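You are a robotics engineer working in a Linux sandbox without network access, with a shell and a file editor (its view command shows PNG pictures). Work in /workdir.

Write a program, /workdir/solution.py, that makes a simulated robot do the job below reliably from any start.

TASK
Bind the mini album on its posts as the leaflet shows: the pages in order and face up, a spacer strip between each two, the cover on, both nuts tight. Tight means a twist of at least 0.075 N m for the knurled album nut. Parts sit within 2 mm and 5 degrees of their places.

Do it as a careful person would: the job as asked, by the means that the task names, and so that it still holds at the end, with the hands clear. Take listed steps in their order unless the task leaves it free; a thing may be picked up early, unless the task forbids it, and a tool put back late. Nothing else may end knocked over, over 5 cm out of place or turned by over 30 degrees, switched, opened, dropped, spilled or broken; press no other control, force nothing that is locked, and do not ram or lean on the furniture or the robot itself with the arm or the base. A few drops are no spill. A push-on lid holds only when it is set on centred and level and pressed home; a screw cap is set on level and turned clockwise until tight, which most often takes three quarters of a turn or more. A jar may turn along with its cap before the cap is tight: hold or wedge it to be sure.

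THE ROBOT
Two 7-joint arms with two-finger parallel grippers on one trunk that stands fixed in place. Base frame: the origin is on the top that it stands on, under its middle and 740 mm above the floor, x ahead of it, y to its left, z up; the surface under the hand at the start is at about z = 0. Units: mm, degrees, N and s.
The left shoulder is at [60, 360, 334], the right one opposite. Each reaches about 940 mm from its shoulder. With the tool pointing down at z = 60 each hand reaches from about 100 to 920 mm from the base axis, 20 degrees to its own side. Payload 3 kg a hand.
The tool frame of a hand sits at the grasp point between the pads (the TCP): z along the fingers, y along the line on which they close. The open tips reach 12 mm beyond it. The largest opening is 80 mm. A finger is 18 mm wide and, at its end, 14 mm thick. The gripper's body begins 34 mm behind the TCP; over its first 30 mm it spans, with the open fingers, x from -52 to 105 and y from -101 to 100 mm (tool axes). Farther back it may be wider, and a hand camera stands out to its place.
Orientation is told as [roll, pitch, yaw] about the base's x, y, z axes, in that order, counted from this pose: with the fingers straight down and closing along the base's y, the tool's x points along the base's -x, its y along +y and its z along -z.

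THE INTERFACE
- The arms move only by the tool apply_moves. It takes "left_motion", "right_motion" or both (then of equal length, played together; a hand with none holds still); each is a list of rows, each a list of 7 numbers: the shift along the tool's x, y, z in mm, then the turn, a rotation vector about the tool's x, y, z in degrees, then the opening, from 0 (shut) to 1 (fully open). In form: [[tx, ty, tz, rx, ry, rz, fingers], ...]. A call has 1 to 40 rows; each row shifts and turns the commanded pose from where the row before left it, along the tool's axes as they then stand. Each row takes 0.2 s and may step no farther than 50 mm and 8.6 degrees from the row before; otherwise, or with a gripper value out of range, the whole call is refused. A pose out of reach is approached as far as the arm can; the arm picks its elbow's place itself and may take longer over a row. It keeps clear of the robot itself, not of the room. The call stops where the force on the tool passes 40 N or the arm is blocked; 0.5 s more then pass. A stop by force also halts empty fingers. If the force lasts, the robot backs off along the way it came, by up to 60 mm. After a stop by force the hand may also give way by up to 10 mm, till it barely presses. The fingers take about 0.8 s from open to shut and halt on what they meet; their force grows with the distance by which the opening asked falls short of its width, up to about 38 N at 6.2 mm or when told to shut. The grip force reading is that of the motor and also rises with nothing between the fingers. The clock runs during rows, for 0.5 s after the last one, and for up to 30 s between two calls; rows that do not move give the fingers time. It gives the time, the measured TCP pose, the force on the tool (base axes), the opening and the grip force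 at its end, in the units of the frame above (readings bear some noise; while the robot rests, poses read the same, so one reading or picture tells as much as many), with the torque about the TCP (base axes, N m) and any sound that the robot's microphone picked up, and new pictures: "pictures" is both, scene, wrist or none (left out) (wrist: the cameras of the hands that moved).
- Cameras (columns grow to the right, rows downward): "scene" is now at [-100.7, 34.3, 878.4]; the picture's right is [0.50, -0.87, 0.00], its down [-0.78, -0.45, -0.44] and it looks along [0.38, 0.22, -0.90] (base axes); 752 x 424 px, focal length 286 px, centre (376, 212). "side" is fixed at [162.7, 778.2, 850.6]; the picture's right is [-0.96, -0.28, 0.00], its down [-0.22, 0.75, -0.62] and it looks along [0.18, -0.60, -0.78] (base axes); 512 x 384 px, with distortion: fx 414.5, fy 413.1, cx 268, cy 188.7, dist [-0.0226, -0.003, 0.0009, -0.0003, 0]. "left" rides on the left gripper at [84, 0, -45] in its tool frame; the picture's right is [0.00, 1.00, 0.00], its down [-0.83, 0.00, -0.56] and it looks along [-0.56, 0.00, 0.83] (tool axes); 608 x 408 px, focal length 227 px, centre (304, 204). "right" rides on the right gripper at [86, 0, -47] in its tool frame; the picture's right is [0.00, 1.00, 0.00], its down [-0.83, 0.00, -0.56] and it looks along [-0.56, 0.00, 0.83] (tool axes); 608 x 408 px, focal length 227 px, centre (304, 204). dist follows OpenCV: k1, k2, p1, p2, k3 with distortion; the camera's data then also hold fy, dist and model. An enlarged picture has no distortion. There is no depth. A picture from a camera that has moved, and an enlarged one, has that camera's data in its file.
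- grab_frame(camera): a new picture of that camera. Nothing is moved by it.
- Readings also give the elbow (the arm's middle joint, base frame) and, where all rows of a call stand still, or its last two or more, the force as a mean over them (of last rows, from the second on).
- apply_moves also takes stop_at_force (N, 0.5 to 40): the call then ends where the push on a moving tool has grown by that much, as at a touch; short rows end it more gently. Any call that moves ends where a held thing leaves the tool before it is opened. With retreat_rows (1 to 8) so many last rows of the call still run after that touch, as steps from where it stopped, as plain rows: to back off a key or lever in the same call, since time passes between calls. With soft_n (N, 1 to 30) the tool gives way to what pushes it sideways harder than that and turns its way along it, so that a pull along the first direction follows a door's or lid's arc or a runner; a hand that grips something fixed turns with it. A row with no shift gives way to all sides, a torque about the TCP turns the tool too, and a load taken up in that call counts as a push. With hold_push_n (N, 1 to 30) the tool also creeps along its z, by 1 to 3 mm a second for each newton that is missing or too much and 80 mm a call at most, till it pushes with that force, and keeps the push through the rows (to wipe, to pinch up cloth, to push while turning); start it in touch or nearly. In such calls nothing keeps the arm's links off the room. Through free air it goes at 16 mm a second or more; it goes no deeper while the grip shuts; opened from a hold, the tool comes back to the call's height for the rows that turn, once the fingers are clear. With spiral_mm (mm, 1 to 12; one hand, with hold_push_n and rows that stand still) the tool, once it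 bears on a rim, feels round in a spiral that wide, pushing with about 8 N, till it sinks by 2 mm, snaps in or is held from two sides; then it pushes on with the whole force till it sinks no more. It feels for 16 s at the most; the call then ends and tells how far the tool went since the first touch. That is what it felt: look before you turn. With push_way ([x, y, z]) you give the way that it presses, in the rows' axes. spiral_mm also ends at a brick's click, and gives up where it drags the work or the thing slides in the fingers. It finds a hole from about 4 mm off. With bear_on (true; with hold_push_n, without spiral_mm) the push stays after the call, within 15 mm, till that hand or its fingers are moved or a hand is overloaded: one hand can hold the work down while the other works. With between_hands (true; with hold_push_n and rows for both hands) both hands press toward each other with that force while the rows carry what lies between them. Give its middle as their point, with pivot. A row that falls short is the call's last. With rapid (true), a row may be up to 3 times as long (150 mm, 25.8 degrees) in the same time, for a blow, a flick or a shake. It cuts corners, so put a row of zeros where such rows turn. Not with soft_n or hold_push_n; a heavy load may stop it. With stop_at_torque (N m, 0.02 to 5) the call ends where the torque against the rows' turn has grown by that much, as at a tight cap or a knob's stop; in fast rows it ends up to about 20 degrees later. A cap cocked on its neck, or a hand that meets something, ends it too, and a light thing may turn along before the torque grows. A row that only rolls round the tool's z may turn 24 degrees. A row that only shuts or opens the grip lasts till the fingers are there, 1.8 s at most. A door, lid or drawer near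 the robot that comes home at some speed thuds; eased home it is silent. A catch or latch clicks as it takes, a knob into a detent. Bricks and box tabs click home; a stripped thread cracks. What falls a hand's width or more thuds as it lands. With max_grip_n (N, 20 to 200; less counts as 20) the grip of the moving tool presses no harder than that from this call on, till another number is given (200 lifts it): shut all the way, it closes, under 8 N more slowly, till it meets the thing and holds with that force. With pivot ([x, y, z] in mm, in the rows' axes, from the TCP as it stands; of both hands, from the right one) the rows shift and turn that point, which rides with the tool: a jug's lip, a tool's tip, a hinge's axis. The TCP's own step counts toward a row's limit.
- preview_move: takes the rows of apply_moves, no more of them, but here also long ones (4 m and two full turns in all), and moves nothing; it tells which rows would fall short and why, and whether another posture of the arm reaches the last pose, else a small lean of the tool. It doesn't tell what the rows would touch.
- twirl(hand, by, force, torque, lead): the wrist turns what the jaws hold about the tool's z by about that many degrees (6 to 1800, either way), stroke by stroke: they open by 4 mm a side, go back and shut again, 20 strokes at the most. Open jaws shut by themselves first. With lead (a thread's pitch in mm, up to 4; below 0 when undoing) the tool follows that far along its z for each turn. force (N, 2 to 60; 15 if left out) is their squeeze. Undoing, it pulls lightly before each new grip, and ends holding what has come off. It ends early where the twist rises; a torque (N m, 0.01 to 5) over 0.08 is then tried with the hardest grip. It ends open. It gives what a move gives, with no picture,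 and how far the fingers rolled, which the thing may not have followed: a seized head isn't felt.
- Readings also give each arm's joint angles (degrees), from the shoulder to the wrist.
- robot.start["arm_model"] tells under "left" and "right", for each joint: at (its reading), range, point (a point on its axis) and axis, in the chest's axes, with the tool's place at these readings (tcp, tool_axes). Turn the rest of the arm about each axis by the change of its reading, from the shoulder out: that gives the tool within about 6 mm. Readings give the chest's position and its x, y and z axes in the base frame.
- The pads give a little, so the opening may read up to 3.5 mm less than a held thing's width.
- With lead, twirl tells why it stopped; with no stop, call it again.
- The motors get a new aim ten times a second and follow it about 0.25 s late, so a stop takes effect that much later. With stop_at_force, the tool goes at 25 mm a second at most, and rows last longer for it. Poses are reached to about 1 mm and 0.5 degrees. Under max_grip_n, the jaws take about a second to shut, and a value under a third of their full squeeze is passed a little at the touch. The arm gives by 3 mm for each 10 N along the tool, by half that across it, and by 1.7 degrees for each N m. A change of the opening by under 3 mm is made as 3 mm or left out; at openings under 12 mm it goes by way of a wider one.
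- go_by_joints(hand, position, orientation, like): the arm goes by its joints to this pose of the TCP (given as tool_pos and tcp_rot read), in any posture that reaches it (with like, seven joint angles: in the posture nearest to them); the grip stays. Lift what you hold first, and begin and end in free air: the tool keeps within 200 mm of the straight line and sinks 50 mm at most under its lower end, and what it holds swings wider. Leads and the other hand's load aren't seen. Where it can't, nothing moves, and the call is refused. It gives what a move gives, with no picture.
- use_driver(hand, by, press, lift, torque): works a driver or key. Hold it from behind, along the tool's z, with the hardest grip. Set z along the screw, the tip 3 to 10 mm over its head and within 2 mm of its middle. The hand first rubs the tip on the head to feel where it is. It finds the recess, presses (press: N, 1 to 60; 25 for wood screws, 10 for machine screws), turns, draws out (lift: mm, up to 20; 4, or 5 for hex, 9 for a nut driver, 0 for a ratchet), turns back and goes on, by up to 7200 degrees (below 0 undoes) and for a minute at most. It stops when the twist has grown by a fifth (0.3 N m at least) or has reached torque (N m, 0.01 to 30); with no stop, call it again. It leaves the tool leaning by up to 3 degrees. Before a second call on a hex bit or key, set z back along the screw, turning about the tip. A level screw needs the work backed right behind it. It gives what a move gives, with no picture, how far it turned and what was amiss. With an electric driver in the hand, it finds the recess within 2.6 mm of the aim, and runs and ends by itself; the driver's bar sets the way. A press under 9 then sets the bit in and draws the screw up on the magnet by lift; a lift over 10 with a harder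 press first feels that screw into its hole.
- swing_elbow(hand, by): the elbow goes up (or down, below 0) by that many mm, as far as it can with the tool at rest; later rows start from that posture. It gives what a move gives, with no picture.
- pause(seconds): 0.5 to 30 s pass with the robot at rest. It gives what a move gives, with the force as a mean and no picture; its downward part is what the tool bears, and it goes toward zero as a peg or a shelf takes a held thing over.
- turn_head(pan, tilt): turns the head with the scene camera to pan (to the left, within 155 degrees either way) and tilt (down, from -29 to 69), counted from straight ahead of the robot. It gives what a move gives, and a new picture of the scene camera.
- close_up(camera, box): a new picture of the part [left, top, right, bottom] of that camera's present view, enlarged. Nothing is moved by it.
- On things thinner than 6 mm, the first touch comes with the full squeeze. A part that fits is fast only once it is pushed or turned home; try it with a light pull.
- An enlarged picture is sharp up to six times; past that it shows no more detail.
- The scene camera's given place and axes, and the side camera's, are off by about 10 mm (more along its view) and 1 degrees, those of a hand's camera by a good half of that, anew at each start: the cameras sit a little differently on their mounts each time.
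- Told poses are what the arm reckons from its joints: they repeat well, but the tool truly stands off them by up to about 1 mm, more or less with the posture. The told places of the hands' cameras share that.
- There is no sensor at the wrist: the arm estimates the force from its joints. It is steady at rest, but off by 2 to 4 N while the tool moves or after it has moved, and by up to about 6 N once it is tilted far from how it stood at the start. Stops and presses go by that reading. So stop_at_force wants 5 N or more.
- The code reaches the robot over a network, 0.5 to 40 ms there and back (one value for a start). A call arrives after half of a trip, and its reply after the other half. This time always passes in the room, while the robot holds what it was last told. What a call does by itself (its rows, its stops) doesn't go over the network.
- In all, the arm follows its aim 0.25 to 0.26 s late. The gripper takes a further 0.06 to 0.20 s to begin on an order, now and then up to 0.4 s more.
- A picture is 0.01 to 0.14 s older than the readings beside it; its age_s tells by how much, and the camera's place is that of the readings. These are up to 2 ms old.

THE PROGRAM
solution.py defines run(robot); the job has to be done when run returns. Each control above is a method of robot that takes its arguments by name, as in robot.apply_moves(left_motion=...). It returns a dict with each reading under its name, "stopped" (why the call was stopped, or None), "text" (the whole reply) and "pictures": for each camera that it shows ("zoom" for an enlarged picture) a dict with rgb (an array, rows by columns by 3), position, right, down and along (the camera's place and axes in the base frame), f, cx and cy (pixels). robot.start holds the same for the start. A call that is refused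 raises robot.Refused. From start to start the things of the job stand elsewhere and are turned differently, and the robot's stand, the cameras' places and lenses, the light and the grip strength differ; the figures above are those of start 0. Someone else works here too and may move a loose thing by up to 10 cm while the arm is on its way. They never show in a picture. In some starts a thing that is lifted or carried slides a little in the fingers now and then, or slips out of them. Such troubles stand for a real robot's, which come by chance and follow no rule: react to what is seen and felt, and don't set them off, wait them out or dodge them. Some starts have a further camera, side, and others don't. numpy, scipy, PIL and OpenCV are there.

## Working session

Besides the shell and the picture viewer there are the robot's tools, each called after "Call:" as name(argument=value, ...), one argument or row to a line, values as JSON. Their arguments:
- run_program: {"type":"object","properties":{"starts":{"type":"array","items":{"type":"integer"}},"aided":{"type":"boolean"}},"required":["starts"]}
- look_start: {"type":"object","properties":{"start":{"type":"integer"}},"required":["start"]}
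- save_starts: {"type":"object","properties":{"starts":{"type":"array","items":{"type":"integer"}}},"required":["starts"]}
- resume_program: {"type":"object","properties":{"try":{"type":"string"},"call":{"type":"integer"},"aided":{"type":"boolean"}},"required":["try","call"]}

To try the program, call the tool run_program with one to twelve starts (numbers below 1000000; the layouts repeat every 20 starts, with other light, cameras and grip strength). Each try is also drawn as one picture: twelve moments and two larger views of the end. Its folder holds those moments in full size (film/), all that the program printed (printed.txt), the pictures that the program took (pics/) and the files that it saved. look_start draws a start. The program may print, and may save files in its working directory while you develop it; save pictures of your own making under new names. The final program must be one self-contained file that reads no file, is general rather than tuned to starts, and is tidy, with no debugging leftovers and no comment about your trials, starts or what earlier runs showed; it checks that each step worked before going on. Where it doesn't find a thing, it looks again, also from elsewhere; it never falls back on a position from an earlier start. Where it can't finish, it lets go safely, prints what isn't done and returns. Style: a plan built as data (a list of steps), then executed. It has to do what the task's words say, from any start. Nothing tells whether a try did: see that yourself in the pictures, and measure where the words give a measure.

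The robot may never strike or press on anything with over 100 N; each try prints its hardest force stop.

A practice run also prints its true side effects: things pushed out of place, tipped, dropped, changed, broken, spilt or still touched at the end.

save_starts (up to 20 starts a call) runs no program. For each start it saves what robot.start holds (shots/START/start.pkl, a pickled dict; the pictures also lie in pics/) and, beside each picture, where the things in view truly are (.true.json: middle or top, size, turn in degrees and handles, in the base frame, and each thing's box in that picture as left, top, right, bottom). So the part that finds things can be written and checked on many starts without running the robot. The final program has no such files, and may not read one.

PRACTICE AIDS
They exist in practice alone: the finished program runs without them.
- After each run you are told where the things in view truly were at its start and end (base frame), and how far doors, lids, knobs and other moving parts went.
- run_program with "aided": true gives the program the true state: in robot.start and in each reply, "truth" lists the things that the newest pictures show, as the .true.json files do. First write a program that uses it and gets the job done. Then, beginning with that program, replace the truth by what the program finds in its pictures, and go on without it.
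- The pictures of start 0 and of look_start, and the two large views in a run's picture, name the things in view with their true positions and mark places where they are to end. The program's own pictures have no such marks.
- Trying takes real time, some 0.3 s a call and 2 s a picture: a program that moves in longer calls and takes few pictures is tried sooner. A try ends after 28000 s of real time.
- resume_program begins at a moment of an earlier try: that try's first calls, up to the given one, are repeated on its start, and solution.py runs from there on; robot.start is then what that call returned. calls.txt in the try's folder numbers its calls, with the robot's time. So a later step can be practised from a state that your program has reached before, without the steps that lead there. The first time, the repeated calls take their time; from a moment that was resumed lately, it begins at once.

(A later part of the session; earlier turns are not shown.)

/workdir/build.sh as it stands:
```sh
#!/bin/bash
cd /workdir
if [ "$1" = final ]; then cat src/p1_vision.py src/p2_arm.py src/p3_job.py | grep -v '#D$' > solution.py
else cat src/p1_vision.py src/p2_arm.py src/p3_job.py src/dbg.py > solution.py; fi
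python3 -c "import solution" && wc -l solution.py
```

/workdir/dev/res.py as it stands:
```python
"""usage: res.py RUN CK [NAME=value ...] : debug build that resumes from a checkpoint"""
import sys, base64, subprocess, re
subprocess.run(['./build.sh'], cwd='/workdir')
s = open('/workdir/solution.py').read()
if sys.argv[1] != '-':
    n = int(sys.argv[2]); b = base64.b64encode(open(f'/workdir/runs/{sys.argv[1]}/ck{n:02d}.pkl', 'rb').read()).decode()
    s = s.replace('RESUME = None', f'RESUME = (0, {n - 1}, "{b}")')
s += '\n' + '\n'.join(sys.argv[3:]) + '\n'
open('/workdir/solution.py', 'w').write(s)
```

Call:
resume_program(
  try="058_start50000",
  call=710,
  aided=true,
)

```text
start 50000: the program ran to its end; ended at 1000 s after 53 calls; force stops 0; side effects: none; picture: runs/066_start50000/film.png
truly, at the start (base frame, mm): blue album page middle [340.0, -20.0, 18.0], turned -90.0 degrees; spacer strip middle [335.0, 465.0, 16.0], turned 0.0 degrees; pink album page middle [255.0, 360.0, 18.0], turned -90.0 degrees; spacer strip middle [335.0, -125.0, 16.0], turned 0.0 degrees; green album page middle [425.0, 360.0, 18.0], turned -90.0 degrees; spacer strip middle [335.0, 515.0, 16.0], turned 0.0 degrees; yellow album page middle [255.0, -20.0, 18.0], turned -90.0 degrees; spacer strip middle [335.0, -175.0, 16.0], turned 0.0 degrees; purple album page middle [340.0, 360.0, 16.0], turned -90.0 degrees; rose-print album cover middle [425.0, -20.0, 16.0], turned -90.0 degrees; knurled album nut middle [380.0, 210.0, 12.0], turned -90.0 degrees; knurled album nut middle [380.0, 130.0, 12.0], turned -90.0 degrees; mini album leaflet middle [613.0, 295.0, 133.0], turned -89.0 degrees; grey craft board middle [350.0, 170.0, 7.0], turned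 -90.0 degrees; keepsake lid middle [590.0, -450.0, 19.0], turned -90.0 degrees; album back with posts middle [280.0, 170.0, 30.0], turned -90.0 degrees
truly, at the end (base frame, mm): blue album page middle [280.0, 170.0, 15.0], turned -89.0 degrees; spacer strip middle [298.0, 170.0, 37.0], turned 91.0 degrees; pink album page middle [280.0, 170.0, 22.0], turned -89.0 degrees; spacer strip middle [298.0, 170.0, 30.0], turned 91.0 degrees; green album page middle [280.0, 170.0, 29.0], turned -89.0 degrees; spacer strip middle [298.0, 170.0, 16.0], turned 91.0 degrees; yellow album page middle [280.0, 170.0, 36.0], turned -89.0 degrees; spacer strip middle [298.0, 170.0, 23.0], turned 91.0 degrees; purple album page middle [280.0, 169.0, 41.0], turned -89.0 degrees; rose-print album cover middle [280.0, 169.0, 44.0], turned -89.0 degrees; knurled album nut middle [380.0, 210.0, 12.0], turned -90.0 degrees; knurled album nut middle [299.0, 130.0, 53.0], turned -89.0 degrees; keepsake box middle [345.0, -450.0, 24.0], turned -90.0 degrees; napkin middle [549.0, 785.0, 25.0], its own corners [[579.0, 877.0, 2.0], [527.0, 819.0, 10.0], [568.0, 668.0, 0.0], [619.0, 694.0, 48.0]], 18% lying open; keepsake lid middle [590.0, -450.0, 19.0], turned -90.0 degrees
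  Trying again: the nut slipped out of the fingers
Stopped: TEST OK
Not done: screw the first nut tight; screw the second nut tight; make sure the first nut is still tight; clear the hands
```

```bash
cd /workdir/runs; for r in 065_start43011 066_start50000; do echo == $r; grep -v "view \|by joints\|drawn\|^Not done\|  gap" $r/log.txt | cut -c1-230; done
```

```text
== 065_start43011
Step 13: put on page 4   [5s]
  t 629 625
  fell to [279.2 170.5 46.0] h-0.0 t23.4  TRUE [279.0, 171.0, 46.0] y-90.0 t29 z[30.0, 62.0]
    stopped right [306.0 170.9 68.9] h89.7 t0.2 w 0.0: stopped in row 5 (right hand): the force on the tool changed by as much as was asked; the commanded pose now l
  pressed [306.0 170.9 68.9] h89.7 t0.2
  pressed [311.8 170.9 69.1] h89.7 t0.1
  top yellow s 0.99 off [-0.96  0.22 17.14] tilt 24.4  TRUE [280.0, 171.0, 45.0] y-90.0 t25 z[30.0, 59.0]
    stopped right [305.9 171.5 48.0] h89.8 t0.2 w 0.0: stopped in row 12 (right hand): the force on the tool changed by as much as was asked; the commanded pose now 
  pressed [305.9 171.5 48.0] h89.8 t0.2
  top yellow s 0.91 off [0.25 0.21 0.6 ] tilt 0.4  TRUE [280.0, 171.0, 36.0] y-90.0 t0 z[32.0, 40.0]
  posts [299.4 170.9 10.8] h-0.0 t0.0 s 0.83  TRUE [280.0, 171.0, 30.0] y-90.0 t0 z[6.0, 53.0]
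  top yellow s 0.99 off [0.66 0.18 0.84] tilt 0.3  TRUE [280.0, 171.0, 36.0] y-90.0 t0 z[32.0, 40.0]
  posts [299.5 170.8 10.8] h-0.1 t0.0 s 0.76  TRUE [280.0, 171.0, 30.0] y-90.0 t0 z[6.0, 53.0]
Stopped: TEST OK   [59s]
== 066_start50000
Step 17: screw the first nut tight   [654s]
  t 790 786
  fell to [299.6 129.9 59.8] h-0.0 t0.6  TRUE [299.0, 130.0, 58.0] y-90.0 t0 z[52.0, 64.0]
  Trying again: the nut slipped out of the fingers   [658s]
  twirl [298.7 130.3 67.1] h89.7 t0.4 w 29.4 ', tilt: [9.6, 60.3]\nfingers rolled: 360.0\nstrokes: 4' T [-0.14, -0.01, 0.07]
  nut s 0.87 0.2 -41.5 40.3 tilt 0.2 expected 41.2 stack 35.0  TRUE [299.0, 130.0, 57.0] y-90.0 t0 z[51.0, 63.0]
  twirl [299.1 129.5 65.3] h89.1 t0.3 w 29.4 ', tilt: [9.6, 60.3]\nfingers rolled: 720.0\nstrokes: 6' T [-0.4, -0.07, 0.18]
  nut s 0.85 0.7 -41.5 38.6 tilt 0.2 expected 38.7 stack 35.0  TRUE [299.0, 130.0, 56.0] y-89.0 t0 z[50.0, 62.0]
  twirl [298.5 129.8 64.9] h88.5 t0.4 w 29.4 ', tilt: [9.6, 60.3]\nfingers rolled: 720.0\nstrokes: 6' T [-0.03, 0.0, -0.01]
  nut s 0.85 -0.0 -41.2 37.1 tilt 0.2 expected 37.0 stack 35.0  TRUE [299.0, 130.0, 54.0] y-88.0 t0 z[48.0, 60.0]
  twirl [298.4 129.6 63.5] h132.2 t0.1 w 29.9 ', tilt: [9.6, 60.3]\nfingers rolled: 369.0\nstrokes: 5\nstopped: the twist at the wrist rose to the torque asked for' T [-0.29, -0.09, 0.07]
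  nut s 0.83 -0.1 -41.4 36.2 tilt 0.2 expected 36.3 stack 35.0  TRUE [298.0, 130.0, 53.0] y-90.0 t0 z[47.0, 59.0]
  twirl [298.8 130.1 63.0] h71.0 t0.0 w 30.2 ', tilt: [9.6, 60.3]\nfingers rolled: 18.0\nstrokes: 2\nstopped: the twist at the wrist rose to the torque asked for' T [-0.14, 0.07, -0.15]
  nut s 0.86 -0.1 -41.2 36.1 tilt 0.1 expected 36.2 stack 35.0  TRUE [299.0, 130.0, 53.0] y-89.0 t0 z[47.0, 59.0]
Stopped: TEST OK   [1374s]
```

```bash
cd /workdir; python3 dev/res.py - 0 QUICK=True HOVER=0.85
```

```text
2038 solution.py
```

Call:
run_program(
  starts=[44000,44003,44005,44007,44009,44010,44012,44014,44015,44018],
  aided=true,
)

```text
start 44000: the program ran to its end; ended at 2448 s after 2679 calls; force stops 0; side effects: none; picture: runs/067_start44000/film.png
truly, at the start (base frame, mm): blue album page middle [340.0, -20.0, 18.0], turned -90.0 degrees; spacer strip middle [335.0, 465.0, 16.0], turned 0.0 degrees; pink album page middle [255.0, 360.0, 18.0], turned -90.0 degrees; spacer strip middle [335.0, -125.0, 16.0], turned 0.0 degrees; green album page middle [425.0, 360.0, 18.0], turned -90.0 degrees; spacer strip middle [335.0, 515.0, 16.0], turned 0.0 degrees; yellow album page middle [255.0, -20.0, 18.0], turned -90.0 degrees; spacer strip middle [335.0, -175.0, 16.0], turned 0.0 degrees; purple album page middle [340.0, 360.0, 16.0], turned -90.0 degrees; rose-print album cover middle [425.0, -20.0, 16.0], turned -90.0 degrees; knurled album nut middle [380.0, 210.0, 12.0], turned -90.0 degrees; knurled album nut middle [380.0, 130.0, 12.0], turned -90.0 degrees; mini album leaflet middle [613.0, 295.0, 133.0], turned -89.0 degrees; keepsake lid middle [590.0, -450.0, 19.0], turned -90.0 degrees; grey craft board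 middle [350.0, 170.0, 7.0], turned -90.0 degrees
truly, at the end (base frame, mm): blue album page middle [281.0, 170.0, 15.0], turned -90.0 degrees; spacer strip middle [335.0, 465.0, 16.0], turned 0.0 degrees; pink album page middle [253.0, 360.0, 18.0], turned -90.0 degrees; spacer strip middle [299.0, 171.0, 16.0], turned 90.0 degrees; green album page middle [425.0, 360.0, 18.0], turned -90.0 degrees; spacer strip middle [335.0, 515.0, 16.0], turned 0.0 degrees; yellow album page middle [256.0, -20.0, 18.0], turned -90.0 degrees; spacer strip middle [348.0, 13.0, 22.0], turned 90.0 degrees; purple album page middle [340.0, 360.0, 16.0], turned -90.0 degrees; rose-print album cover middle [426.0, -20.0, 16.0], turned -90.0 degrees; knurled album nut middle [380.0, 210.0, 12.0], turned -90.0 degrees; knurled album nut middle [380.0, 130.0, 12.0], turned -90.0 degrees; keepsake box middle [345.0, -450.0, 24.0], turned -90.0 degrees; napkin middle [549.0, 785.0, 25.0], its own corners [[580.0, 877.0, 2.0], [527.0, 819.0, 10.0], [568.0, 668.0, 0.0], [619.0, 694.0, 48.0]], 18% lying open; keepsake lid middle [590.0, -450.0, 19.0], turned -90.0 degrees
The leaflet's order: blue, pink, green, yellow, purple
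  Trying again: the spacer slipped out of the fingers
  Trying again: the spacer slipped out of the fingers
  Trying again: the spacer's holes did not find the posts
  Trying again: the spacer's holes did not find the posts
  Trying again: the spacer's holes did not find the posts
  Trying again: the place to lay it down is taken
  Trying again: the place to lay it down is taken
  Trying again: the place to lay it down is taken
  Trying again: the place to lay it down is taken
  Trying again: the place to lay it down is taken
  Trying again: the place to lay it down is taken
  Trying again: the place to lay it down is taken
  Trying again: the place to lay it down is taken
  Trying again: the place to lay it down is taken
  Trying again: the place to lay it down is taken
  Trying again: the place to lay it down is taken
  Trying again: the place to lay it down is taken
  Trying again: the place to lay it down is taken
  Trying again: the place to lay it down is taken
  Trying again: the place to lay it down is taken
  Trying again: the place to lay it down is taken
  Trying again: the place to lay it down is taken
  Trying again: the place to lay it down is taken
  Trying again: the place to lay it down is taken
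  Trying again: the place to lay it down is taken
  Trying again: the place to lay it down is taken
  Trying again: the place to lay it down is taken
  Trying again: the place to lay it down is taken
  Trying again: the place to lay it down is taken
Stopped: it went wrong too often
Not done: put on page 2; put on spacer 2; put on page 3; put on spacer 3; put on page 4; put on spacer 4; put on page 5; put on the cover; screw the first nut tight; screw the second nut tight; make sure the first nut is still tight; clear the hands

start 44003: the program ran to its end; ended at 1521 s after 1260 calls; force stops 0; side effects: none; picture: runs/067_start44003/film.png
truly, at the start (base frame, mm): blue album page middle [340.0, -20.0, 18.0], turned -90.0 degrees; spacer strip middle [335.0, 465.0, 16.0], turned 0.0 degrees; pink album page middle [255.0, 360.0, 18.0], turned -90.0 degrees; spacer strip middle [335.0, -125.0, 16.0], turned 0.0 degrees; green album page middle [425.0, 360.0, 18.0], turned -90.0 degrees; spacer strip middle [335.0, 515.0, 16.0], turned 0.0 degrees; yellow album page middle [255.0, -20.0, 18.0], turned -90.0 degrees; spacer strip middle [335.0, -175.0, 16.0], turned 0.0 degrees; purple album page middle [340.0, 360.0, 16.0], turned -90.0 degrees; rose-print album cover middle [425.0, -20.0, 16.0], turned -90.0 degrees; knurled album nut middle [369.0, 220.0, 12.0], turned -79.0 degrees; knurled album nut middle [380.0, 130.0, 12.0], turned -90.0 degrees; mini album leaflet middle [609.0, 228.0, 133.0], turned -90.0 degrees; grey craft board middle [350.0, 170.0, 7.0], turned -90.0 degrees; keepsake lid middle [590.0, -450.0, 19.0], turned -90.0 degrees; album back with posts middle [280.0, 170.0, 30.0], turned -90.0 degrees
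truly, at the end (base frame, mm): blue album page middle [281.0, 171.0, 15.0], turned -90.0 degrees; spacer strip middle [299.0, 171.0, 37.0], turned 90.0 degrees; pink album page middle [281.0, 171.0, 22.0], turned -90.0 degrees; spacer strip middle [300.0, 171.0, 30.0], turned 90.0 degrees; green album page middle [281.0, 171.0, 29.0], turned -90.0 degrees; spacer strip middle [300.0, 171.0, 16.0], turned 90.0 degrees; yellow album page middle [281.0, 171.0, 36.0], turned -90.0 degrees; spacer strip middle [300.0, 171.0, 23.0], turned 90.0 degrees; purple album page middle [281.0, 171.0, 41.0], turned -90.0 degrees; rose-print album cover middle [281.0, 171.0, 44.0], turned -90.0 degrees; knurled album nut middle [299.0, 211.0, 57.0], turned -75.0 degrees; knurled album nut middle [299.0, 131.0, 57.0], turned -90.0 degrees; keepsake box middle [345.0, -450.0, 24.0], turned -90.0 degrees; napkin middle [549.0, 785.0, 25.0], its own corners [[580.0, 877.0, 2.0], [527.0, 819.0, 10.0], [568.0, 668.0, 0.0], [619.0, 694.0, 48.0]], 18% lying open; keepsake lid middle [590.0, -450.0, 19.0], turned -90.0 degrees
The leaflet's order: blue, pink, green, yellow, purple
  Trying again: the blue slipped out of the fingers
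  Trying again: the pink slipped out of the fingers
  Trying again: the spacer slipped out of the fingers
  Trying again: the spacer slipped out of the fingers
  Trying again: no grip fits the spacer where it lies
  Trying again: the yellow slipped out of the fingers
  Trying again: no grip fits the spacer where it lies
  Trying again: no grip fits the spacer where it lies
  Trying again: the spacer slipped out of the fingers
  Trying again: the purple slipped out of the fingers
  Trying again: the nut slipped out of the fingers
  Trying again: no grip fits the nut where it lies
  Trying again: the nut slipped out of the fingers
The album is bound.

start 44005: the program ran to its end; ended at 629 s after 613 calls; force stops 0; side effects: none; picture: runs/067_start44005/film.png
truly, at the start (base frame, mm): blue album page middle [340.0, -20.0, 18.0], turned -90.0 degrees; spacer strip middle [335.0, 465.0, 16.0], turned 0.0 degrees; pink album page middle [255.0, 360.0, 18.0], turned -90.0 degrees; spacer strip middle [335.0, -125.0, 16.0], turned 0.0 degrees; green album page middle [425.0, 360.0, 18.0], turned -90.0 degrees; spacer strip middle [335.0, 515.0, 16.0], turned 0.0 degrees; yellow album page middle [255.0, -20.0, 18.0], turned -90.0 degrees; spacer strip middle [335.0, -175.0, 16.0], turned 0.0 degrees; purple album page middle [340.0, 360.0, 16.0], turned -90.0 degrees; rose-print album cover middle [425.0, -20.0, 16.0], turned -90.0 degrees; knurled album nut middle [380.0, 210.0, 12.0], turned -90.0 degrees; knurled album nut middle [377.0, 111.0, 12.0], turned 14.0 degrees; mini album leaflet middle [618.0, 133.0, 133.0], turned -91.0 degrees; grey craft board middle [350.0, 170.0, 7.0], turned -90.0 degrees; keepsake lid middle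 [590.0, -450.0, 19.0], turned -90.0 degrees; album back with posts middle [280.0, 170.0, 30.0], turned -90.0 degrees
truly, at the end (base frame, mm): blue album page middle [279.0, 171.0, 15.0], turned -90.0 degrees; spacer strip middle [335.0, 465.0, 16.0], turned 0.0 degrees; pink album page middle [279.0, 170.0, 26.0], turned -90.0 degrees; spacer strip middle [280.0, 169.0, 20.0], turned 90.0 degrees; green album page middle [425.0, 360.0, 18.0], turned -90.0 degrees; spacer strip middle [298.0, 171.0, 16.0], turned 90.0 degrees; yellow album page middle [255.0, -20.0, 18.0], turned -90.0 degrees; spacer strip middle [335.0, -175.0, 16.0], turned 0.0 degrees; purple album page middle [340.0, 360.0, 16.0], turned -90.0 degrees; rose-print album cover middle [425.0, -20.0, 16.0], turned -90.0 degrees; knurled album nut middle [380.0, 210.0, 12.0], turned -90.0 degrees; knurled album nut middle [377.0, 111.0, 12.0], turned 14.0 degrees; keepsake box middle [345.0, -450.0, 24.0], turned -90.0 degrees; napkin middle [549.0, 785.0, 25.0], its own corners [[580.0, 877.0, 2.0], [527.0, 819.0, 10.0], [568.0, 668.0, 0.0], [619.0, 694.0, 48.0]], 18% lying open; keepsake lid middle [590.0, -450.0, 19.0], turned -90.0 degrees
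The leaflet's order: blue, pink, green, yellow, purple
  Trying again: the spacer slipped out of the fingers
  Trying again: the pink slipped out of the fingers
  Trying again: the pink slipped out of the fingers
Stopped: the pink does not lie flat on the stack
Not done: put on page 2; put on spacer 2; put on page 3; put on spacer 3; put on page 4; put on spacer 4; put on page 5; put on the cover; screw the first nut tight; screw the second nut tight; make sure the first nut is still tight; clear the hands

start 44007: the program ran to its end; ended at 840 s after 764 calls; force stops 0; side effects: none; picture: runs/067_start44007/film.png
truly, at the start (base frame, mm): blue album page middle [340.0, -20.0, 18.0], turned -90.0 degrees; spacer strip middle [335.0, 465.0, 16.0], turned 0.0 degrees; pink album page middle [255.0, 360.0, 18.0], turned -90.0 degrees; spacer strip middle [335.0, -125.0, 16.0], turned 0.0 degrees; green album page middle [425.0, 360.0, 18.0], turned -90.0 degrees; spacer strip middle [335.0, 515.0, 16.0], turned 0.0 degrees; yellow album page middle [255.0, -20.0, 18.0], turned -90.0 degrees; spacer strip middle [335.0, -175.0, 16.0], turned 0.0 degrees; purple album page middle [340.0, 360.0, 16.0], turned -90.0 degrees; rose-print album cover middle [425.0, -20.0, 16.0], turned -90.0 degrees; knurled album nut middle [380.0, 210.0, 12.0], turned -90.0 degrees; knurled album nut middle [379.0, 140.0, 12.0], turned -105.0 degrees; mini album leaflet middle [613.0, 170.0, 133.0], turned -90.0 degrees; keepsake lid middle [590.0, -450.0, 19.0], turned -90.0 degrees; grey craft board middle [350.0, 170.0, 7.0], turned -90.0 degrees; album back with posts middle [280.0, 170.0, 30.0], turned -90.0 degrees
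truly, at the end (base frame, mm): blue album page middle [280.0, 171.0, 15.0], turned -90.0 degrees; spacer strip middle [298.0, 172.0, 16.0], turned 90.0 degrees; pink album page middle [280.0, 172.0, 22.0], turned -90.0 degrees; spacer strip middle [335.0, -124.0, 16.0], turned 0.0 degrees; green album page middle [425.0, 361.0, 18.0], turned -90.0 degrees; spacer strip middle [290.0, 174.0, 30.0], turned 90.0 degrees; yellow album page middle [255.0, -19.0, 18.0], turned -90.0 degrees; spacer strip middle [299.0, 171.0, 39.0], turned 90.0 degrees; purple album page middle [340.0, 361.0, 16.0], turned -90.0 degrees; rose-print album cover middle [425.0, -19.0, 16.0], turned -90.0 degrees; knurled album nut middle [380.0, 211.0, 12.0], turned -90.0 degrees; knurled album nut middle [379.0, 141.0, 12.0], turned -105.0 degrees; keepsake box middle [345.0, -450.0, 24.0], turned -90.0 degrees; napkin middle [549.0, 785.0, 25.0], its own corners [[579.0, 877.0, 2.0], [527.0, 819.0, 10.0], [568.0, 668.0, 0.0], [619.0, 694.0, 48.0]], 18% lying open; keepsake lid middle [590.0, -450.0, 19.0], turned -90.0 degrees
The leaflet's order: blue, pink, green, yellow, purple
  Trying again: the spacer slipped out of the fingers
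  Trying again: the pink slipped out of the fingers
  Trying again: the spacer slipped out of the fingers
  Trying again: the spacer is not where it was
Stopped: the spacer does not lie flat on the stack
Not done: put on spacer 2; put on page 3; put on spacer 3; put on page 4; put on spacer 4; put on page 5; put on the cover; screw the first nut tight; screw the second nut tight; make sure the first nut is still tight; clear the hands

start 44009: the program ran to its end; ended at 2071 s after 1859 calls; force stops 0; side effects: none; picture: runs/067_start44009/film.png
truly, at the start (base frame, mm): blue album page middle [340.0, -20.0, 18.0], turned -90.0 degrees; spacer strip middle [335.0, 465.0, 16.0], turned 0.0 degrees; pink album page middle [255.0, 360.0, 18.0], turned -90.0 degrees; spacer strip middle [335.0, -125.0, 16.0], turned 0.0 degrees; green album page middle [425.0, 360.0, 18.0], turned -90.0 degrees; spacer strip middle [335.0, 515.0, 16.0], turned 0.0 degrees; yellow album page middle [255.0, -20.0, 18.0], turned -90.0 degrees; spacer strip middle [335.0, -175.0, 16.0], turned 0.0 degrees; purple album page middle [340.0, 360.0, 16.0], turned -90.0 degrees; rose-print album cover middle [425.0, -20.0, 16.0], turned -90.0 degrees; knurled album nut middle [380.0, 210.0, 12.0], turned -90.0 degrees; knurled album nut middle [373.0, 140.0, 12.0], turned -73.0 degrees; mini album leaflet middle [620.0, 170.0, 133.0], turned -90.0 degrees; grey craft board middle [350.0, 170.0, 7.0], turned -90.0 degrees; keepsake lid middle [590.0, -450.0, 19.0], turned -90.0 degrees; album back with posts middle [280.0, 170.0, 30.0], turned -90.0 degrees
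truly, at the end (base frame, mm): blue album page middle [284.0, 169.0, 15.0], turned -90.0 degrees; spacer strip middle [302.0, 169.0, 37.0], turned 90.0 degrees; pink album page middle [283.0, 170.0, 22.0], turned -91.0 degrees; spacer strip middle [302.0, 170.0, 16.0], turned 90.0 degrees; green album page middle [283.0, 169.0, 29.0], turned -90.0 degrees; spacer strip middle [302.0, 170.0, 30.0], turned 90.0 degrees; yellow album page middle [283.0, 170.0, 36.0], turned -90.0 degrees; spacer strip middle [302.0, 170.0, 23.0], turned 89.0 degrees; purple album page middle [284.0, 169.0, 41.0], turned -90.0 degrees; rose-print album cover middle [283.0, 169.0, 44.0], turned -90.0 degrees; knurled album nut middle [329.0, 226.0, 12.0], turned -82.0 degrees; knurled album nut middle [302.0, 129.0, 57.0], turned -75.0 degrees; keepsake box middle [345.0, -450.0, 24.0], turned -90.0 degrees; napkin middle [549.0, 785.0, 25.0], its own corners [[580.0, 877.0, 2.0], [527.0, 819.0, 10.0], [568.0, 668.0, 0.0], [619.0, 694.0, 48.0]], 18% lying open; keepsake lid middle [590.0, -450.0, 19.0], turned -90.0 degrees
The leaflet's order: blue, pink, green, yellow, purple
  Trying again: the spacer slipped out of the fingers
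  Trying again: no grip fits the spacer where it lies
  Trying again: the pink slipped out of the fingers
  Trying again: the spacer slipped out of the fingers
  Trying again: the green slipped out of the fingers
  Trying again: the spacer slipped out of the fingers
  Trying again: the fingers did not get hold of the spacer
  Trying again: the spacer's holes did not find the posts
  Trying again: the yellow slipped out of the fingers
  Trying again: the spacer slipped out of the fingers
  Trying again: the purple slipped out of the fingers
  Trying again: the nut slipped out of the fingers
  Trying again: no grip fits the nut where it lies
  Trying again: the nut slipped out of the fingers
  Trying again: no grip fits the nut where it lies
  Trying again: no grip fits the nut where it lies
  Trying again: no grip fits the nut where it lies
  Trying again: no grip fits the nut where it lies
  Trying again: no grip fits the nut where it lies
  Trying again: no grip fits the nut where it lies
  Trying again: no grip fits the nut where it lies
  Trying again: no grip fits the nut where it lies
  Trying again: no grip fits the nut where it lies
  Trying again: no grip fits the nut where it lies
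  Trying again: no grip fits the nut where it lies
  Trying again: no grip fits the nut where it lies
  Trying again: no grip fits the nut where it lies
  Trying again: no grip fits the nut where it lies
  Trying again: no grip fits the nut where it lies
  Trying again: no grip fits the nut where it lies
  Trying again: no grip fits the nut where it lies
  Trying again: no grip fits the nut where it lies
  Trying again: no grip fits the nut where it lies
  Trying again: no grip fits the nut where it lies
  Trying again: no grip fits the nut where it lies
  Trying again: no grip fits the nut where it lies
  Trying again: no grip fits the nut where it lies
Stopped: it went wrong too often
Not done: screw the second nut tight; make sure the first nut is still tight; clear the hands

start 44010: the program ran to its end; ended at 1329 s after 1061 calls; force stops 0; side effects: none; picture: runs/067_start44010/film.png
truly, at the start (base frame, mm): blue album page middle [340.0, -20.0, 18.0], turned -90.0 degrees; spacer strip middle [335.0, 465.0, 16.0], turned 0.0 degrees; pink album page middle [255.0, 360.0, 18.0], turned -90.0 degrees; spacer strip middle [335.0, -125.0, 16.0], turned 0.0 degrees; green album page middle [425.0, 360.0, 18.0], turned -90.0 degrees; spacer strip middle [335.0, 515.0, 16.0], turned 0.0 degrees; yellow album page middle [255.0, -20.0, 18.0], turned -90.0 degrees; spacer strip middle [335.0, -175.0, 16.0], turned 0.0 degrees; purple album page middle [340.0, 360.0, 16.0], turned -90.0 degrees; rose-print album cover middle [425.0, -20.0, 16.0], turned -90.0 degrees; knurled album nut middle [398.0, 204.0, 12.0], turned 132.0 degrees; knurled album nut middle [380.0, 130.0, 12.0], turned -90.0 degrees; mini album leaflet middle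 [620.0, 170.0, 133.0], turned -90.0 degrees; keepsake lid middle [590.0, -450.0, 19.0], turned -90.0 degrees; grey craft board middle [350.0, 170.0, 7.0], turned -90.0 degrees; keepsake box middle [345.0, -450.0, 24.0], turned -90.0 degrees
truly, at the end (base frame, mm): blue album page middle [280.0, 171.0, 15.0], turned -90.0 degrees; spacer strip middle [299.0, 171.0, 23.0], turned 90.0 degrees; pink album page middle [280.0, 171.0, 22.0], turned -90.0 degrees; spacer strip middle [300.0, 171.0, 30.0], turned 90.0 degrees; green album page middle [281.0, 171.0, 29.0], turned -90.0 degrees; spacer strip middle [299.0, 171.0, 16.0], turned 90.0 degrees; yellow album page middle [281.0, 171.0, 36.0], turned -90.0 degrees; spacer strip middle [290.0, 170.0, 44.0], turned 90.0 degrees; purple album page middle [340.0, 360.0, 16.0], turned -90.0 degrees; rose-print album cover middle [425.0, -20.0, 16.0], turned -90.0 degrees; knurled album nut middle [398.0, 204.0, 12.0], turned 132.0 degrees; knurled album nut middle [380.0, 130.0, 12.0], turned -90.0 degrees; keepsake box middle [345.0, -450.0, 24.0], turned -90.0 degrees; napkin middle [549.0, 785.0, 25.0], its own corners [[580.0, 877.0, 2.0], [527.0, 819.0, 10.0], [568.0, 668.0, 0.0], [619.0, 694.0, 48.0]], 18% lying open; keepsake lid middle [590.0, -450.0, 19.0], turned -90.0 degrees
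The leaflet's order: blue, pink, green, yellow, purple
  Trying again: the blue slipped out of the fingers
  Trying again: the spacer slipped out of the fingers
  Trying again: the pink slipped out of the fingers
  Trying again: the spacer slipped out of the fingers
  Trying again: the green slipped out of the fingers
  Trying again: the spacer slipped out of the fingers
  Trying again: no grip fits the spacer where it lies
  Trying again: the yellow slipped out of the fingers
  Trying again: the spacer slipped out of the fingers
Stopped: no loose spacer was found
Not done: put on spacer 4; put on page 5; put on the cover; screw the first nut tight; screw the second nut tight; make sure the first nut is still tight; clear the hands

start 44012: the program ran to its end; ended at 800 s after 694 calls; force stops 0; side effects: none; picture: runs/067_start44012/film.png
truly, at the start (base frame, mm): blue album page middle [340.0, -20.0, 18.0], turned -90.0 degrees; spacer strip middle [335.0, 465.0, 16.0], turned 0.0 degrees; pink album page middle [255.0, 360.0, 18.0], turned -90.0 degrees; spacer strip middle [335.0, -125.0, 16.0], turned 0.0 degrees; green album page middle [425.0, 360.0, 18.0], turned -90.0 degrees; spacer strip middle [335.0, 515.0, 16.0], turned 0.0 degrees; yellow album page middle [255.0, -20.0, 18.0], turned -90.0 degrees; spacer strip middle [335.0, -175.0, 16.0], turned 0.0 degrees; purple album page middle [340.0, 360.0, 16.0], turned -90.0 degrees; rose-print album cover middle [425.0, -20.0, 16.0], turned -90.0 degrees; knurled album nut middle [380.0, 210.0, 12.0], turned -90.0 degrees; knurled album nut middle [396.0, 141.0, 12.0], turned 65.0 degrees; mini album leaflet middle [608.0, 173.0, 133.0], turned -90.0 degrees; keepsake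 lid middle [590.0, -450.0, 19.0], turned -90.0 degrees; grey craft board middle [350.0, 170.0, 7.0], turned -90.0 degrees; keepsake box middle [345.0, -450.0, 24.0], turned -90.0 degrees
truly, at the end (base frame, mm): blue album page middle [281.0, 171.0, 15.0], turned -90.0 degrees; spacer strip middle [298.0, 171.0, 23.0], turned 90.0 degrees; pink album page middle [280.0, 171.0, 22.0], turned -90.0 degrees; spacer strip middle [289.0, 170.0, 37.0], turned 90.0 degrees; green album page middle [280.0, 171.0, 29.0], turned -90.0 degrees; spacer strip middle [299.0, 171.0, 16.0], turned 91.0 degrees; yellow album page middle [255.0, -19.0, 18.0], turned -90.0 degrees; spacer strip middle [299.0, 171.0, 45.0], turned 90.0 degrees; purple album page middle [340.0, 360.0, 16.0], turned -90.0 degrees; rose-print album cover middle [425.0, -20.0, 16.0], turned -90.0 degrees; knurled album nut middle [380.0, 210.0, 12.0], turned -90.0 degrees; knurled album nut middle [396.0, 141.0, 12.0], turned 65.0 degrees; keepsake box middle [345.0, -450.0, 24.0], turned -90.0 degrees; napkin middle [549.0, 785.0, 25.0], its own corners [[580.0, 877.0, 2.0], [527.0, 819.0, 10.0], [568.0, 668.0, 0.0], [619.0, 694.0, 48.0]], 18% lying open; keepsake lid middle [590.0, -450.0, 19.0], turned -90.0 degrees
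The leaflet's order: blue, pink, green, yellow, purple
  Trying again: the blue slipped out of the fingers
  Trying again: the pink slipped out of the fingers
  Trying again: the spacer slipped out of the fingers
Stopped: the spacer does not lie flat on the stack
Not done: put on spacer 3; put on page 4; put on spacer 4; put on page 5; put on the cover; screw the first nut tight; screw the second nut tight; make sure the first nut is still tight; clear the hands

start 44014: the program ran to its end; ended at 1883 s after 1745 calls; force stops 0; side effects: none; picture: runs/067_start44014/film.png
truly, at the start (base frame, mm): blue album page middle [340.0, -20.0, 18.0], turned -90.0 degrees; spacer strip middle [335.0, 465.0, 16.0], turned 0.0 degrees; pink album page middle [255.0, 360.0, 18.0], turned -90.0 degrees; spacer strip middle [335.0, -125.0, 16.0], turned 0.0 degrees; green album page middle [425.0, 360.0, 18.0], turned -90.0 degrees; spacer strip middle [335.0, 515.0, 16.0], turned 0.0 degrees; yellow album page middle [255.0, -20.0, 18.0], turned -90.0 degrees; spacer strip middle [335.0, -175.0, 16.0], turned 0.0 degrees; purple album page middle [340.0, 360.0, 16.0], turned -90.0 degrees; rose-print album cover middle [425.0, -20.0, 16.0], turned -90.0 degrees; knurled album nut middle [380.0, 210.0, 12.0], turned -90.0 degrees; knurled album nut middle [394.0, 129.0, 12.0], turned 46.0 degrees; mini album leaflet middle [614.0, 174.0, 133.0], turned -92.0 degrees; keepsake lid middle [590.0, -450.0, 19.0], turned -90.0 degrees; keepsake box middle [345.0, -450.0, 24.0], turned -90.0 degrees; grey craft board middle [350.0, 170.0, 7.0], turned -90.0 degrees
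truly, at the end (base frame, mm): blue album page middle [280.0, 170.0, 15.0], turned -90.0 degrees; spacer strip middle [299.0, 170.0, 23.0], turned 90.0 degrees; pink album page middle [281.0, 170.0, 22.0], turned -90.0 degrees; spacer strip middle [299.0, 170.0, 16.0], turned 90.0 degrees; green album page middle [281.0, 170.0, 29.0], turned -90.0 degrees; spacer strip middle [299.0, 170.0, 30.0], turned 90.0 degrees; yellow album page middle [281.0, 170.0, 36.0], turned -90.0 degrees; spacer strip middle [300.0, 170.0, 37.0], turned 90.0 degrees; purple album page middle [281.0, 170.0, 41.0], turned -90.0 degrees; rose-print album cover middle [281.0, 170.0, 45.0], turned -90.0 degrees; knurled album nut middle [299.0, 130.0, 57.0], turned -90.0 degrees; knurled album nut middle [410.0, 124.0, 12.0], turned 112.0 degrees; keepsake box middle [345.0, -450.0, 24.0], turned -90.0 degrees; napkin middle [549.0, 785.0, 25.0], its own corners [[579.0, 877.0, 2.0], [527.0, 819.0, 10.0], [568.0, 668.0, 0.0], [619.0, 694.0, 48.0]], 18% lying open; keepsake lid middle [590.0, -450.0, 19.0], turned -90.0 degrees
The leaflet's order: blue, pink, green, yellow, purple
  Trying again: the blue slipped out of the fingers
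  Trying again: the spacer slipped out of the fingers
  Trying again: the cover slipped out of the fingers
  Trying again: the nut slipped out of the fingers
  Trying again: the nut has moved, or is hidden from close by
  Trying again: the nut has moved, or is hidden from close by
  Trying again: the nut has moved, or is hidden from close by
  Trying again: no grip fits the nut where it lies
  Trying again: no grip fits the nut where it lies
  Trying again: no grip fits the nut where it lies
  Trying again: no grip fits the nut where it lies
  Trying again: the nut is not where it was
  Trying again: no grip fits the nut where it lies
  Trying again: the nut has moved, or is hidden from close by
  Trying again: the nut has moved, or is hidden from close by
  Trying again: the nut has moved, or is hidden from close by
  Trying again: the nut has moved, or is hidden from close by
  Trying again: no grip fits the nut where it lies
  Trying again: the nut has moved, or is hidden from close by
  Trying again: the nut has moved, or is hidden from close by
  Trying again: the nut has moved, or is hidden from close by
  Trying again: the nut has moved, or is hidden from close by
  Trying again: the nut has moved, or is hidden from close by
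  Trying again: the nut has moved, or is hidden from close by
  Trying again: the nut has moved, or is hidden from close by
  Trying again: the nut has moved, or is hidden from close by
  Trying again: the nut has moved, or is hidden from close by
  Trying again: the nut is not where it was
  Trying again: the nut is not where it was
  Trying again: the nut has moved, or is hidden from close by
  Trying again: the nut has moved, or is hidden from close by
  Trying again: the nut has moved, or is hidden from close by
Stopped: it went wrong too often
Not done: screw the second nut tight; make sure the first nut is still tight; clear the hands

start 44015: the program ran to its end; ended at 1727 s after 1565 calls; force stops 0; side effects: none; picture: runs/067_start44015/film.png
truly, at the start (base frame, mm): blue album page middle [340.0, -20.0, 18.0], turned -90.0 degrees; spacer strip middle [335.0, 465.0, 16.0], turned 0.0 degrees; pink album page middle [255.0, 360.0, 18.0], turned -90.0 degrees; spacer strip middle [335.0, -125.0, 16.0], turned 0.0 degrees; green album page middle [425.0, 360.0, 18.0], turned -90.0 degrees; spacer strip middle [335.0, 515.0, 16.0], turned 0.0 degrees; yellow album page middle [255.0, -20.0, 18.0], turned -90.0 degrees; spacer strip middle [335.0, -175.0, 16.0], turned 0.0 degrees; purple album page middle [340.0, 360.0, 16.0], turned -90.0 degrees; rose-print album cover middle [425.0, -20.0, 16.0], turned -90.0 degrees; knurled album nut middle [380.0, 210.0, 12.0], turned -90.0 degrees; knurled album nut middle [366.0, 124.0, 12.0], turned 178.0 degrees; mini album leaflet middle [614.0, 196.0, 133.0], turned -88.0 degrees; keepsake lid middle [590.0, -450.0, 19.0], turned -90.0 degrees; grey craft board middle [350.0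, 170.0, 7.0], turned -90.0 degrees; album back with posts middle [280.0, 170.0, 30.0], turned -90.0 degrees
truly, at the end (base frame, mm): blue album page middle [281.0, 169.0, 15.0], turned -91.0 degrees; spacer strip middle [299.0, 169.0, 30.0], turned 89.0 degrees; pink album page middle [281.0, 169.0, 22.0], turned -91.0 degrees; spacer strip middle [299.0, 169.0, 16.0], turned 89.0 degrees; green album page middle [281.0, 169.0, 29.0], turned -91.0 degrees; spacer strip middle [299.0, 169.0, 23.0], turned 89.0 degrees; yellow album page middle [280.0, 169.0, 36.0], turned -90.0 degrees; spacer strip middle [299.0, 169.0, 37.0], turned 90.0 degrees; purple album page middle [281.0, 169.0, 41.0], turned -91.0 degrees; rose-print album cover middle [281.0, 170.0, 44.0], turned -91.0 degrees; knurled album nut middle [291.0, 221.0, 56.0], turned -138.0 degrees; knurled album nut middle [299.0, 130.0, 57.0], turned 164.0 degrees; keepsake box middle [345.0, -450.0, 24.0], turned -90.0 degrees; napkin middle [549.0, 785.0, 25.0], its own corners [[580.0, 877.0, 2.0], [527.0, 819.0, 10.0], [568.0, 668.0, 0.0], [619.0, 694.0, 48.0]], 18% lying open; keepsake lid middle [590.0, -450.0, 19.0], turned -90.0 degrees
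The leaflet's order: blue, pink, green, yellow, purple
  Trying again: the blue slipped out of the fingers
  Trying again: the pink slipped out of the fingers
  Trying again: the spacer slipped out of the fingers
  Trying again: the fingers did not get hold of the spacer
  Trying again: the yellow slipped out of the fingers
  Trying again: the yellow slipped out of the fingers
  Trying again: the spacer slipped out of the fingers
  Trying again: no grip fits the spacer where it lies
  Trying again: the nut slipped out of the fingers
  Trying again: the nut slipped out of the fingers
  Trying again: the nut is not where it was
  Trying again: the nut is not where it was
  Trying again: the nut is not where it was
  Trying again: the nut is not where it was
  Trying again: no grip fits the nut where it lies
  Trying again: the nut is not where it was
  Trying again: the nut is not where it was
  Trying again: the nut is not where it was
  Trying again: the nut is not where it was
  Trying again: the nut has moved, or is hidden from close by
  Trying again: the nut is not where it was
  Trying again: no grip fits the nut where it lies
  Trying again: the nut is not where it was
  Trying again: no grip fits the nut where it lies
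  Trying again: the nut is not where it was
  Trying again: no grip fits the nut where it lies
  Trying again: the nut is not where it was
  Trying again: no grip fits the nut where it lies
  Trying again: no grip fits the nut where it lies
  Trying again: no grip fits the nut where it lies
  Trying again: the nut is not where it was
  Trying again: the nut is not where it was
  Trying again: no grip fits the nut where it lies
Stopped: it went wrong too often
Not done: screw the second nut tight; make sure the first nut is still tight; clear the hands

start 44018: the program ran to its end; ended at 957 s after 816 calls; force stops 0; side effects: none; picture: runs/067_start44018/film.png
truly, at the start (base frame, mm): blue album page middle [290.0, 30.0, 18.0], turned -90.0 degrees; spacer strip middle [285.0, 515.0, 16.0], turned 0.0 degrees; pink album page middle [205.0, 410.0, 18.0], turned -90.0 degrees; spacer strip middle [285.0, -75.0, 16.0], turned 0.0 degrees; green album page middle [375.0, 410.0, 18.0], turned -90.0 degrees; spacer strip middle [285.0, 565.0, 16.0], turned 0.0 degrees; yellow album page middle [205.0, 30.0, 18.0], turned -90.0 degrees; spacer strip middle [285.0, -125.0, 16.0], turned 0.0 degrees; purple album page middle [290.0, 410.0, 16.0], turned -90.0 degrees; rose-print album cover middle [375.0, 30.0, 16.0], turned -90.0 degrees; knurled album nut middle [330.0, 260.0, 12.0], turned -90.0 degrees; knurled album nut middle [330.0, 180.0, 12.0], turned -90.0 degrees; mini album leaflet middle [570.0, 223.0, 133.0], turned -89.0 degrees; keepsake lid middle [540.0, -400.0, 19.0], turned -90.0 degrees
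truly, at the end (base frame, mm): blue album page middle [230.0, 221.0, 15.0], turned -90.0 degrees; spacer strip middle [229.0, 222.0, 35.0], turned 90.0 degrees; pink album page middle [229.0, 221.0, 22.0], turned -90.0 degrees; spacer strip middle [248.0, 221.0, 23.0], turned 90.0 degrees; green album page middle [229.0, 221.0, 29.0], turned -90.0 degrees; spacer strip middle [248.0, 221.0, 30.0], turned 90.0 degrees; yellow album page middle [229.0, 221.0, 40.0], turned -90.0 degrees; spacer strip middle [248.0, 221.0, 16.0], turned 90.0 degrees; purple album page middle [290.0, 410.0, 16.0], turned -90.0 degrees; rose-print album cover middle [375.0, 30.0, 16.0], turned -90.0 degrees; knurled album nut middle [330.0, 260.0, 12.0], turned -90.0 degrees; knurled album nut middle [330.0, 180.0, 12.0], turned -90.0 degrees; keepsake box middle [295.0, -400.0, 24.0], turned -90.0 degrees; napkin middle [499.0, 835.0, 25.0], its own corners [[530.0, 927.0, 2.0], [477.0, 869.0, 10.0], [518.0, 718.0, 0.0], [569.0, 744.0, 48.0]], 18% lying open; keepsake lid middle [540.0, -400.0, 19.0], turned -90.0 degrees
The leaflet's order: blue, pink, green, yellow, purple
  Trying again: the pink slipped out of the fingers
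  Trying again: the spacer slipped out of the fingers
  Trying again: the spacer slipped out of the fingers
  Trying again: the yellow slipped out of the fingers
Stopped: the yellow does not lie flat on the stack
Not done: put on page 4; put on spacer 4; put on page 5; put on the cover; screw the first nut tight; screw the second nut tight; make sure the first nut is still tight; clear the hands
```

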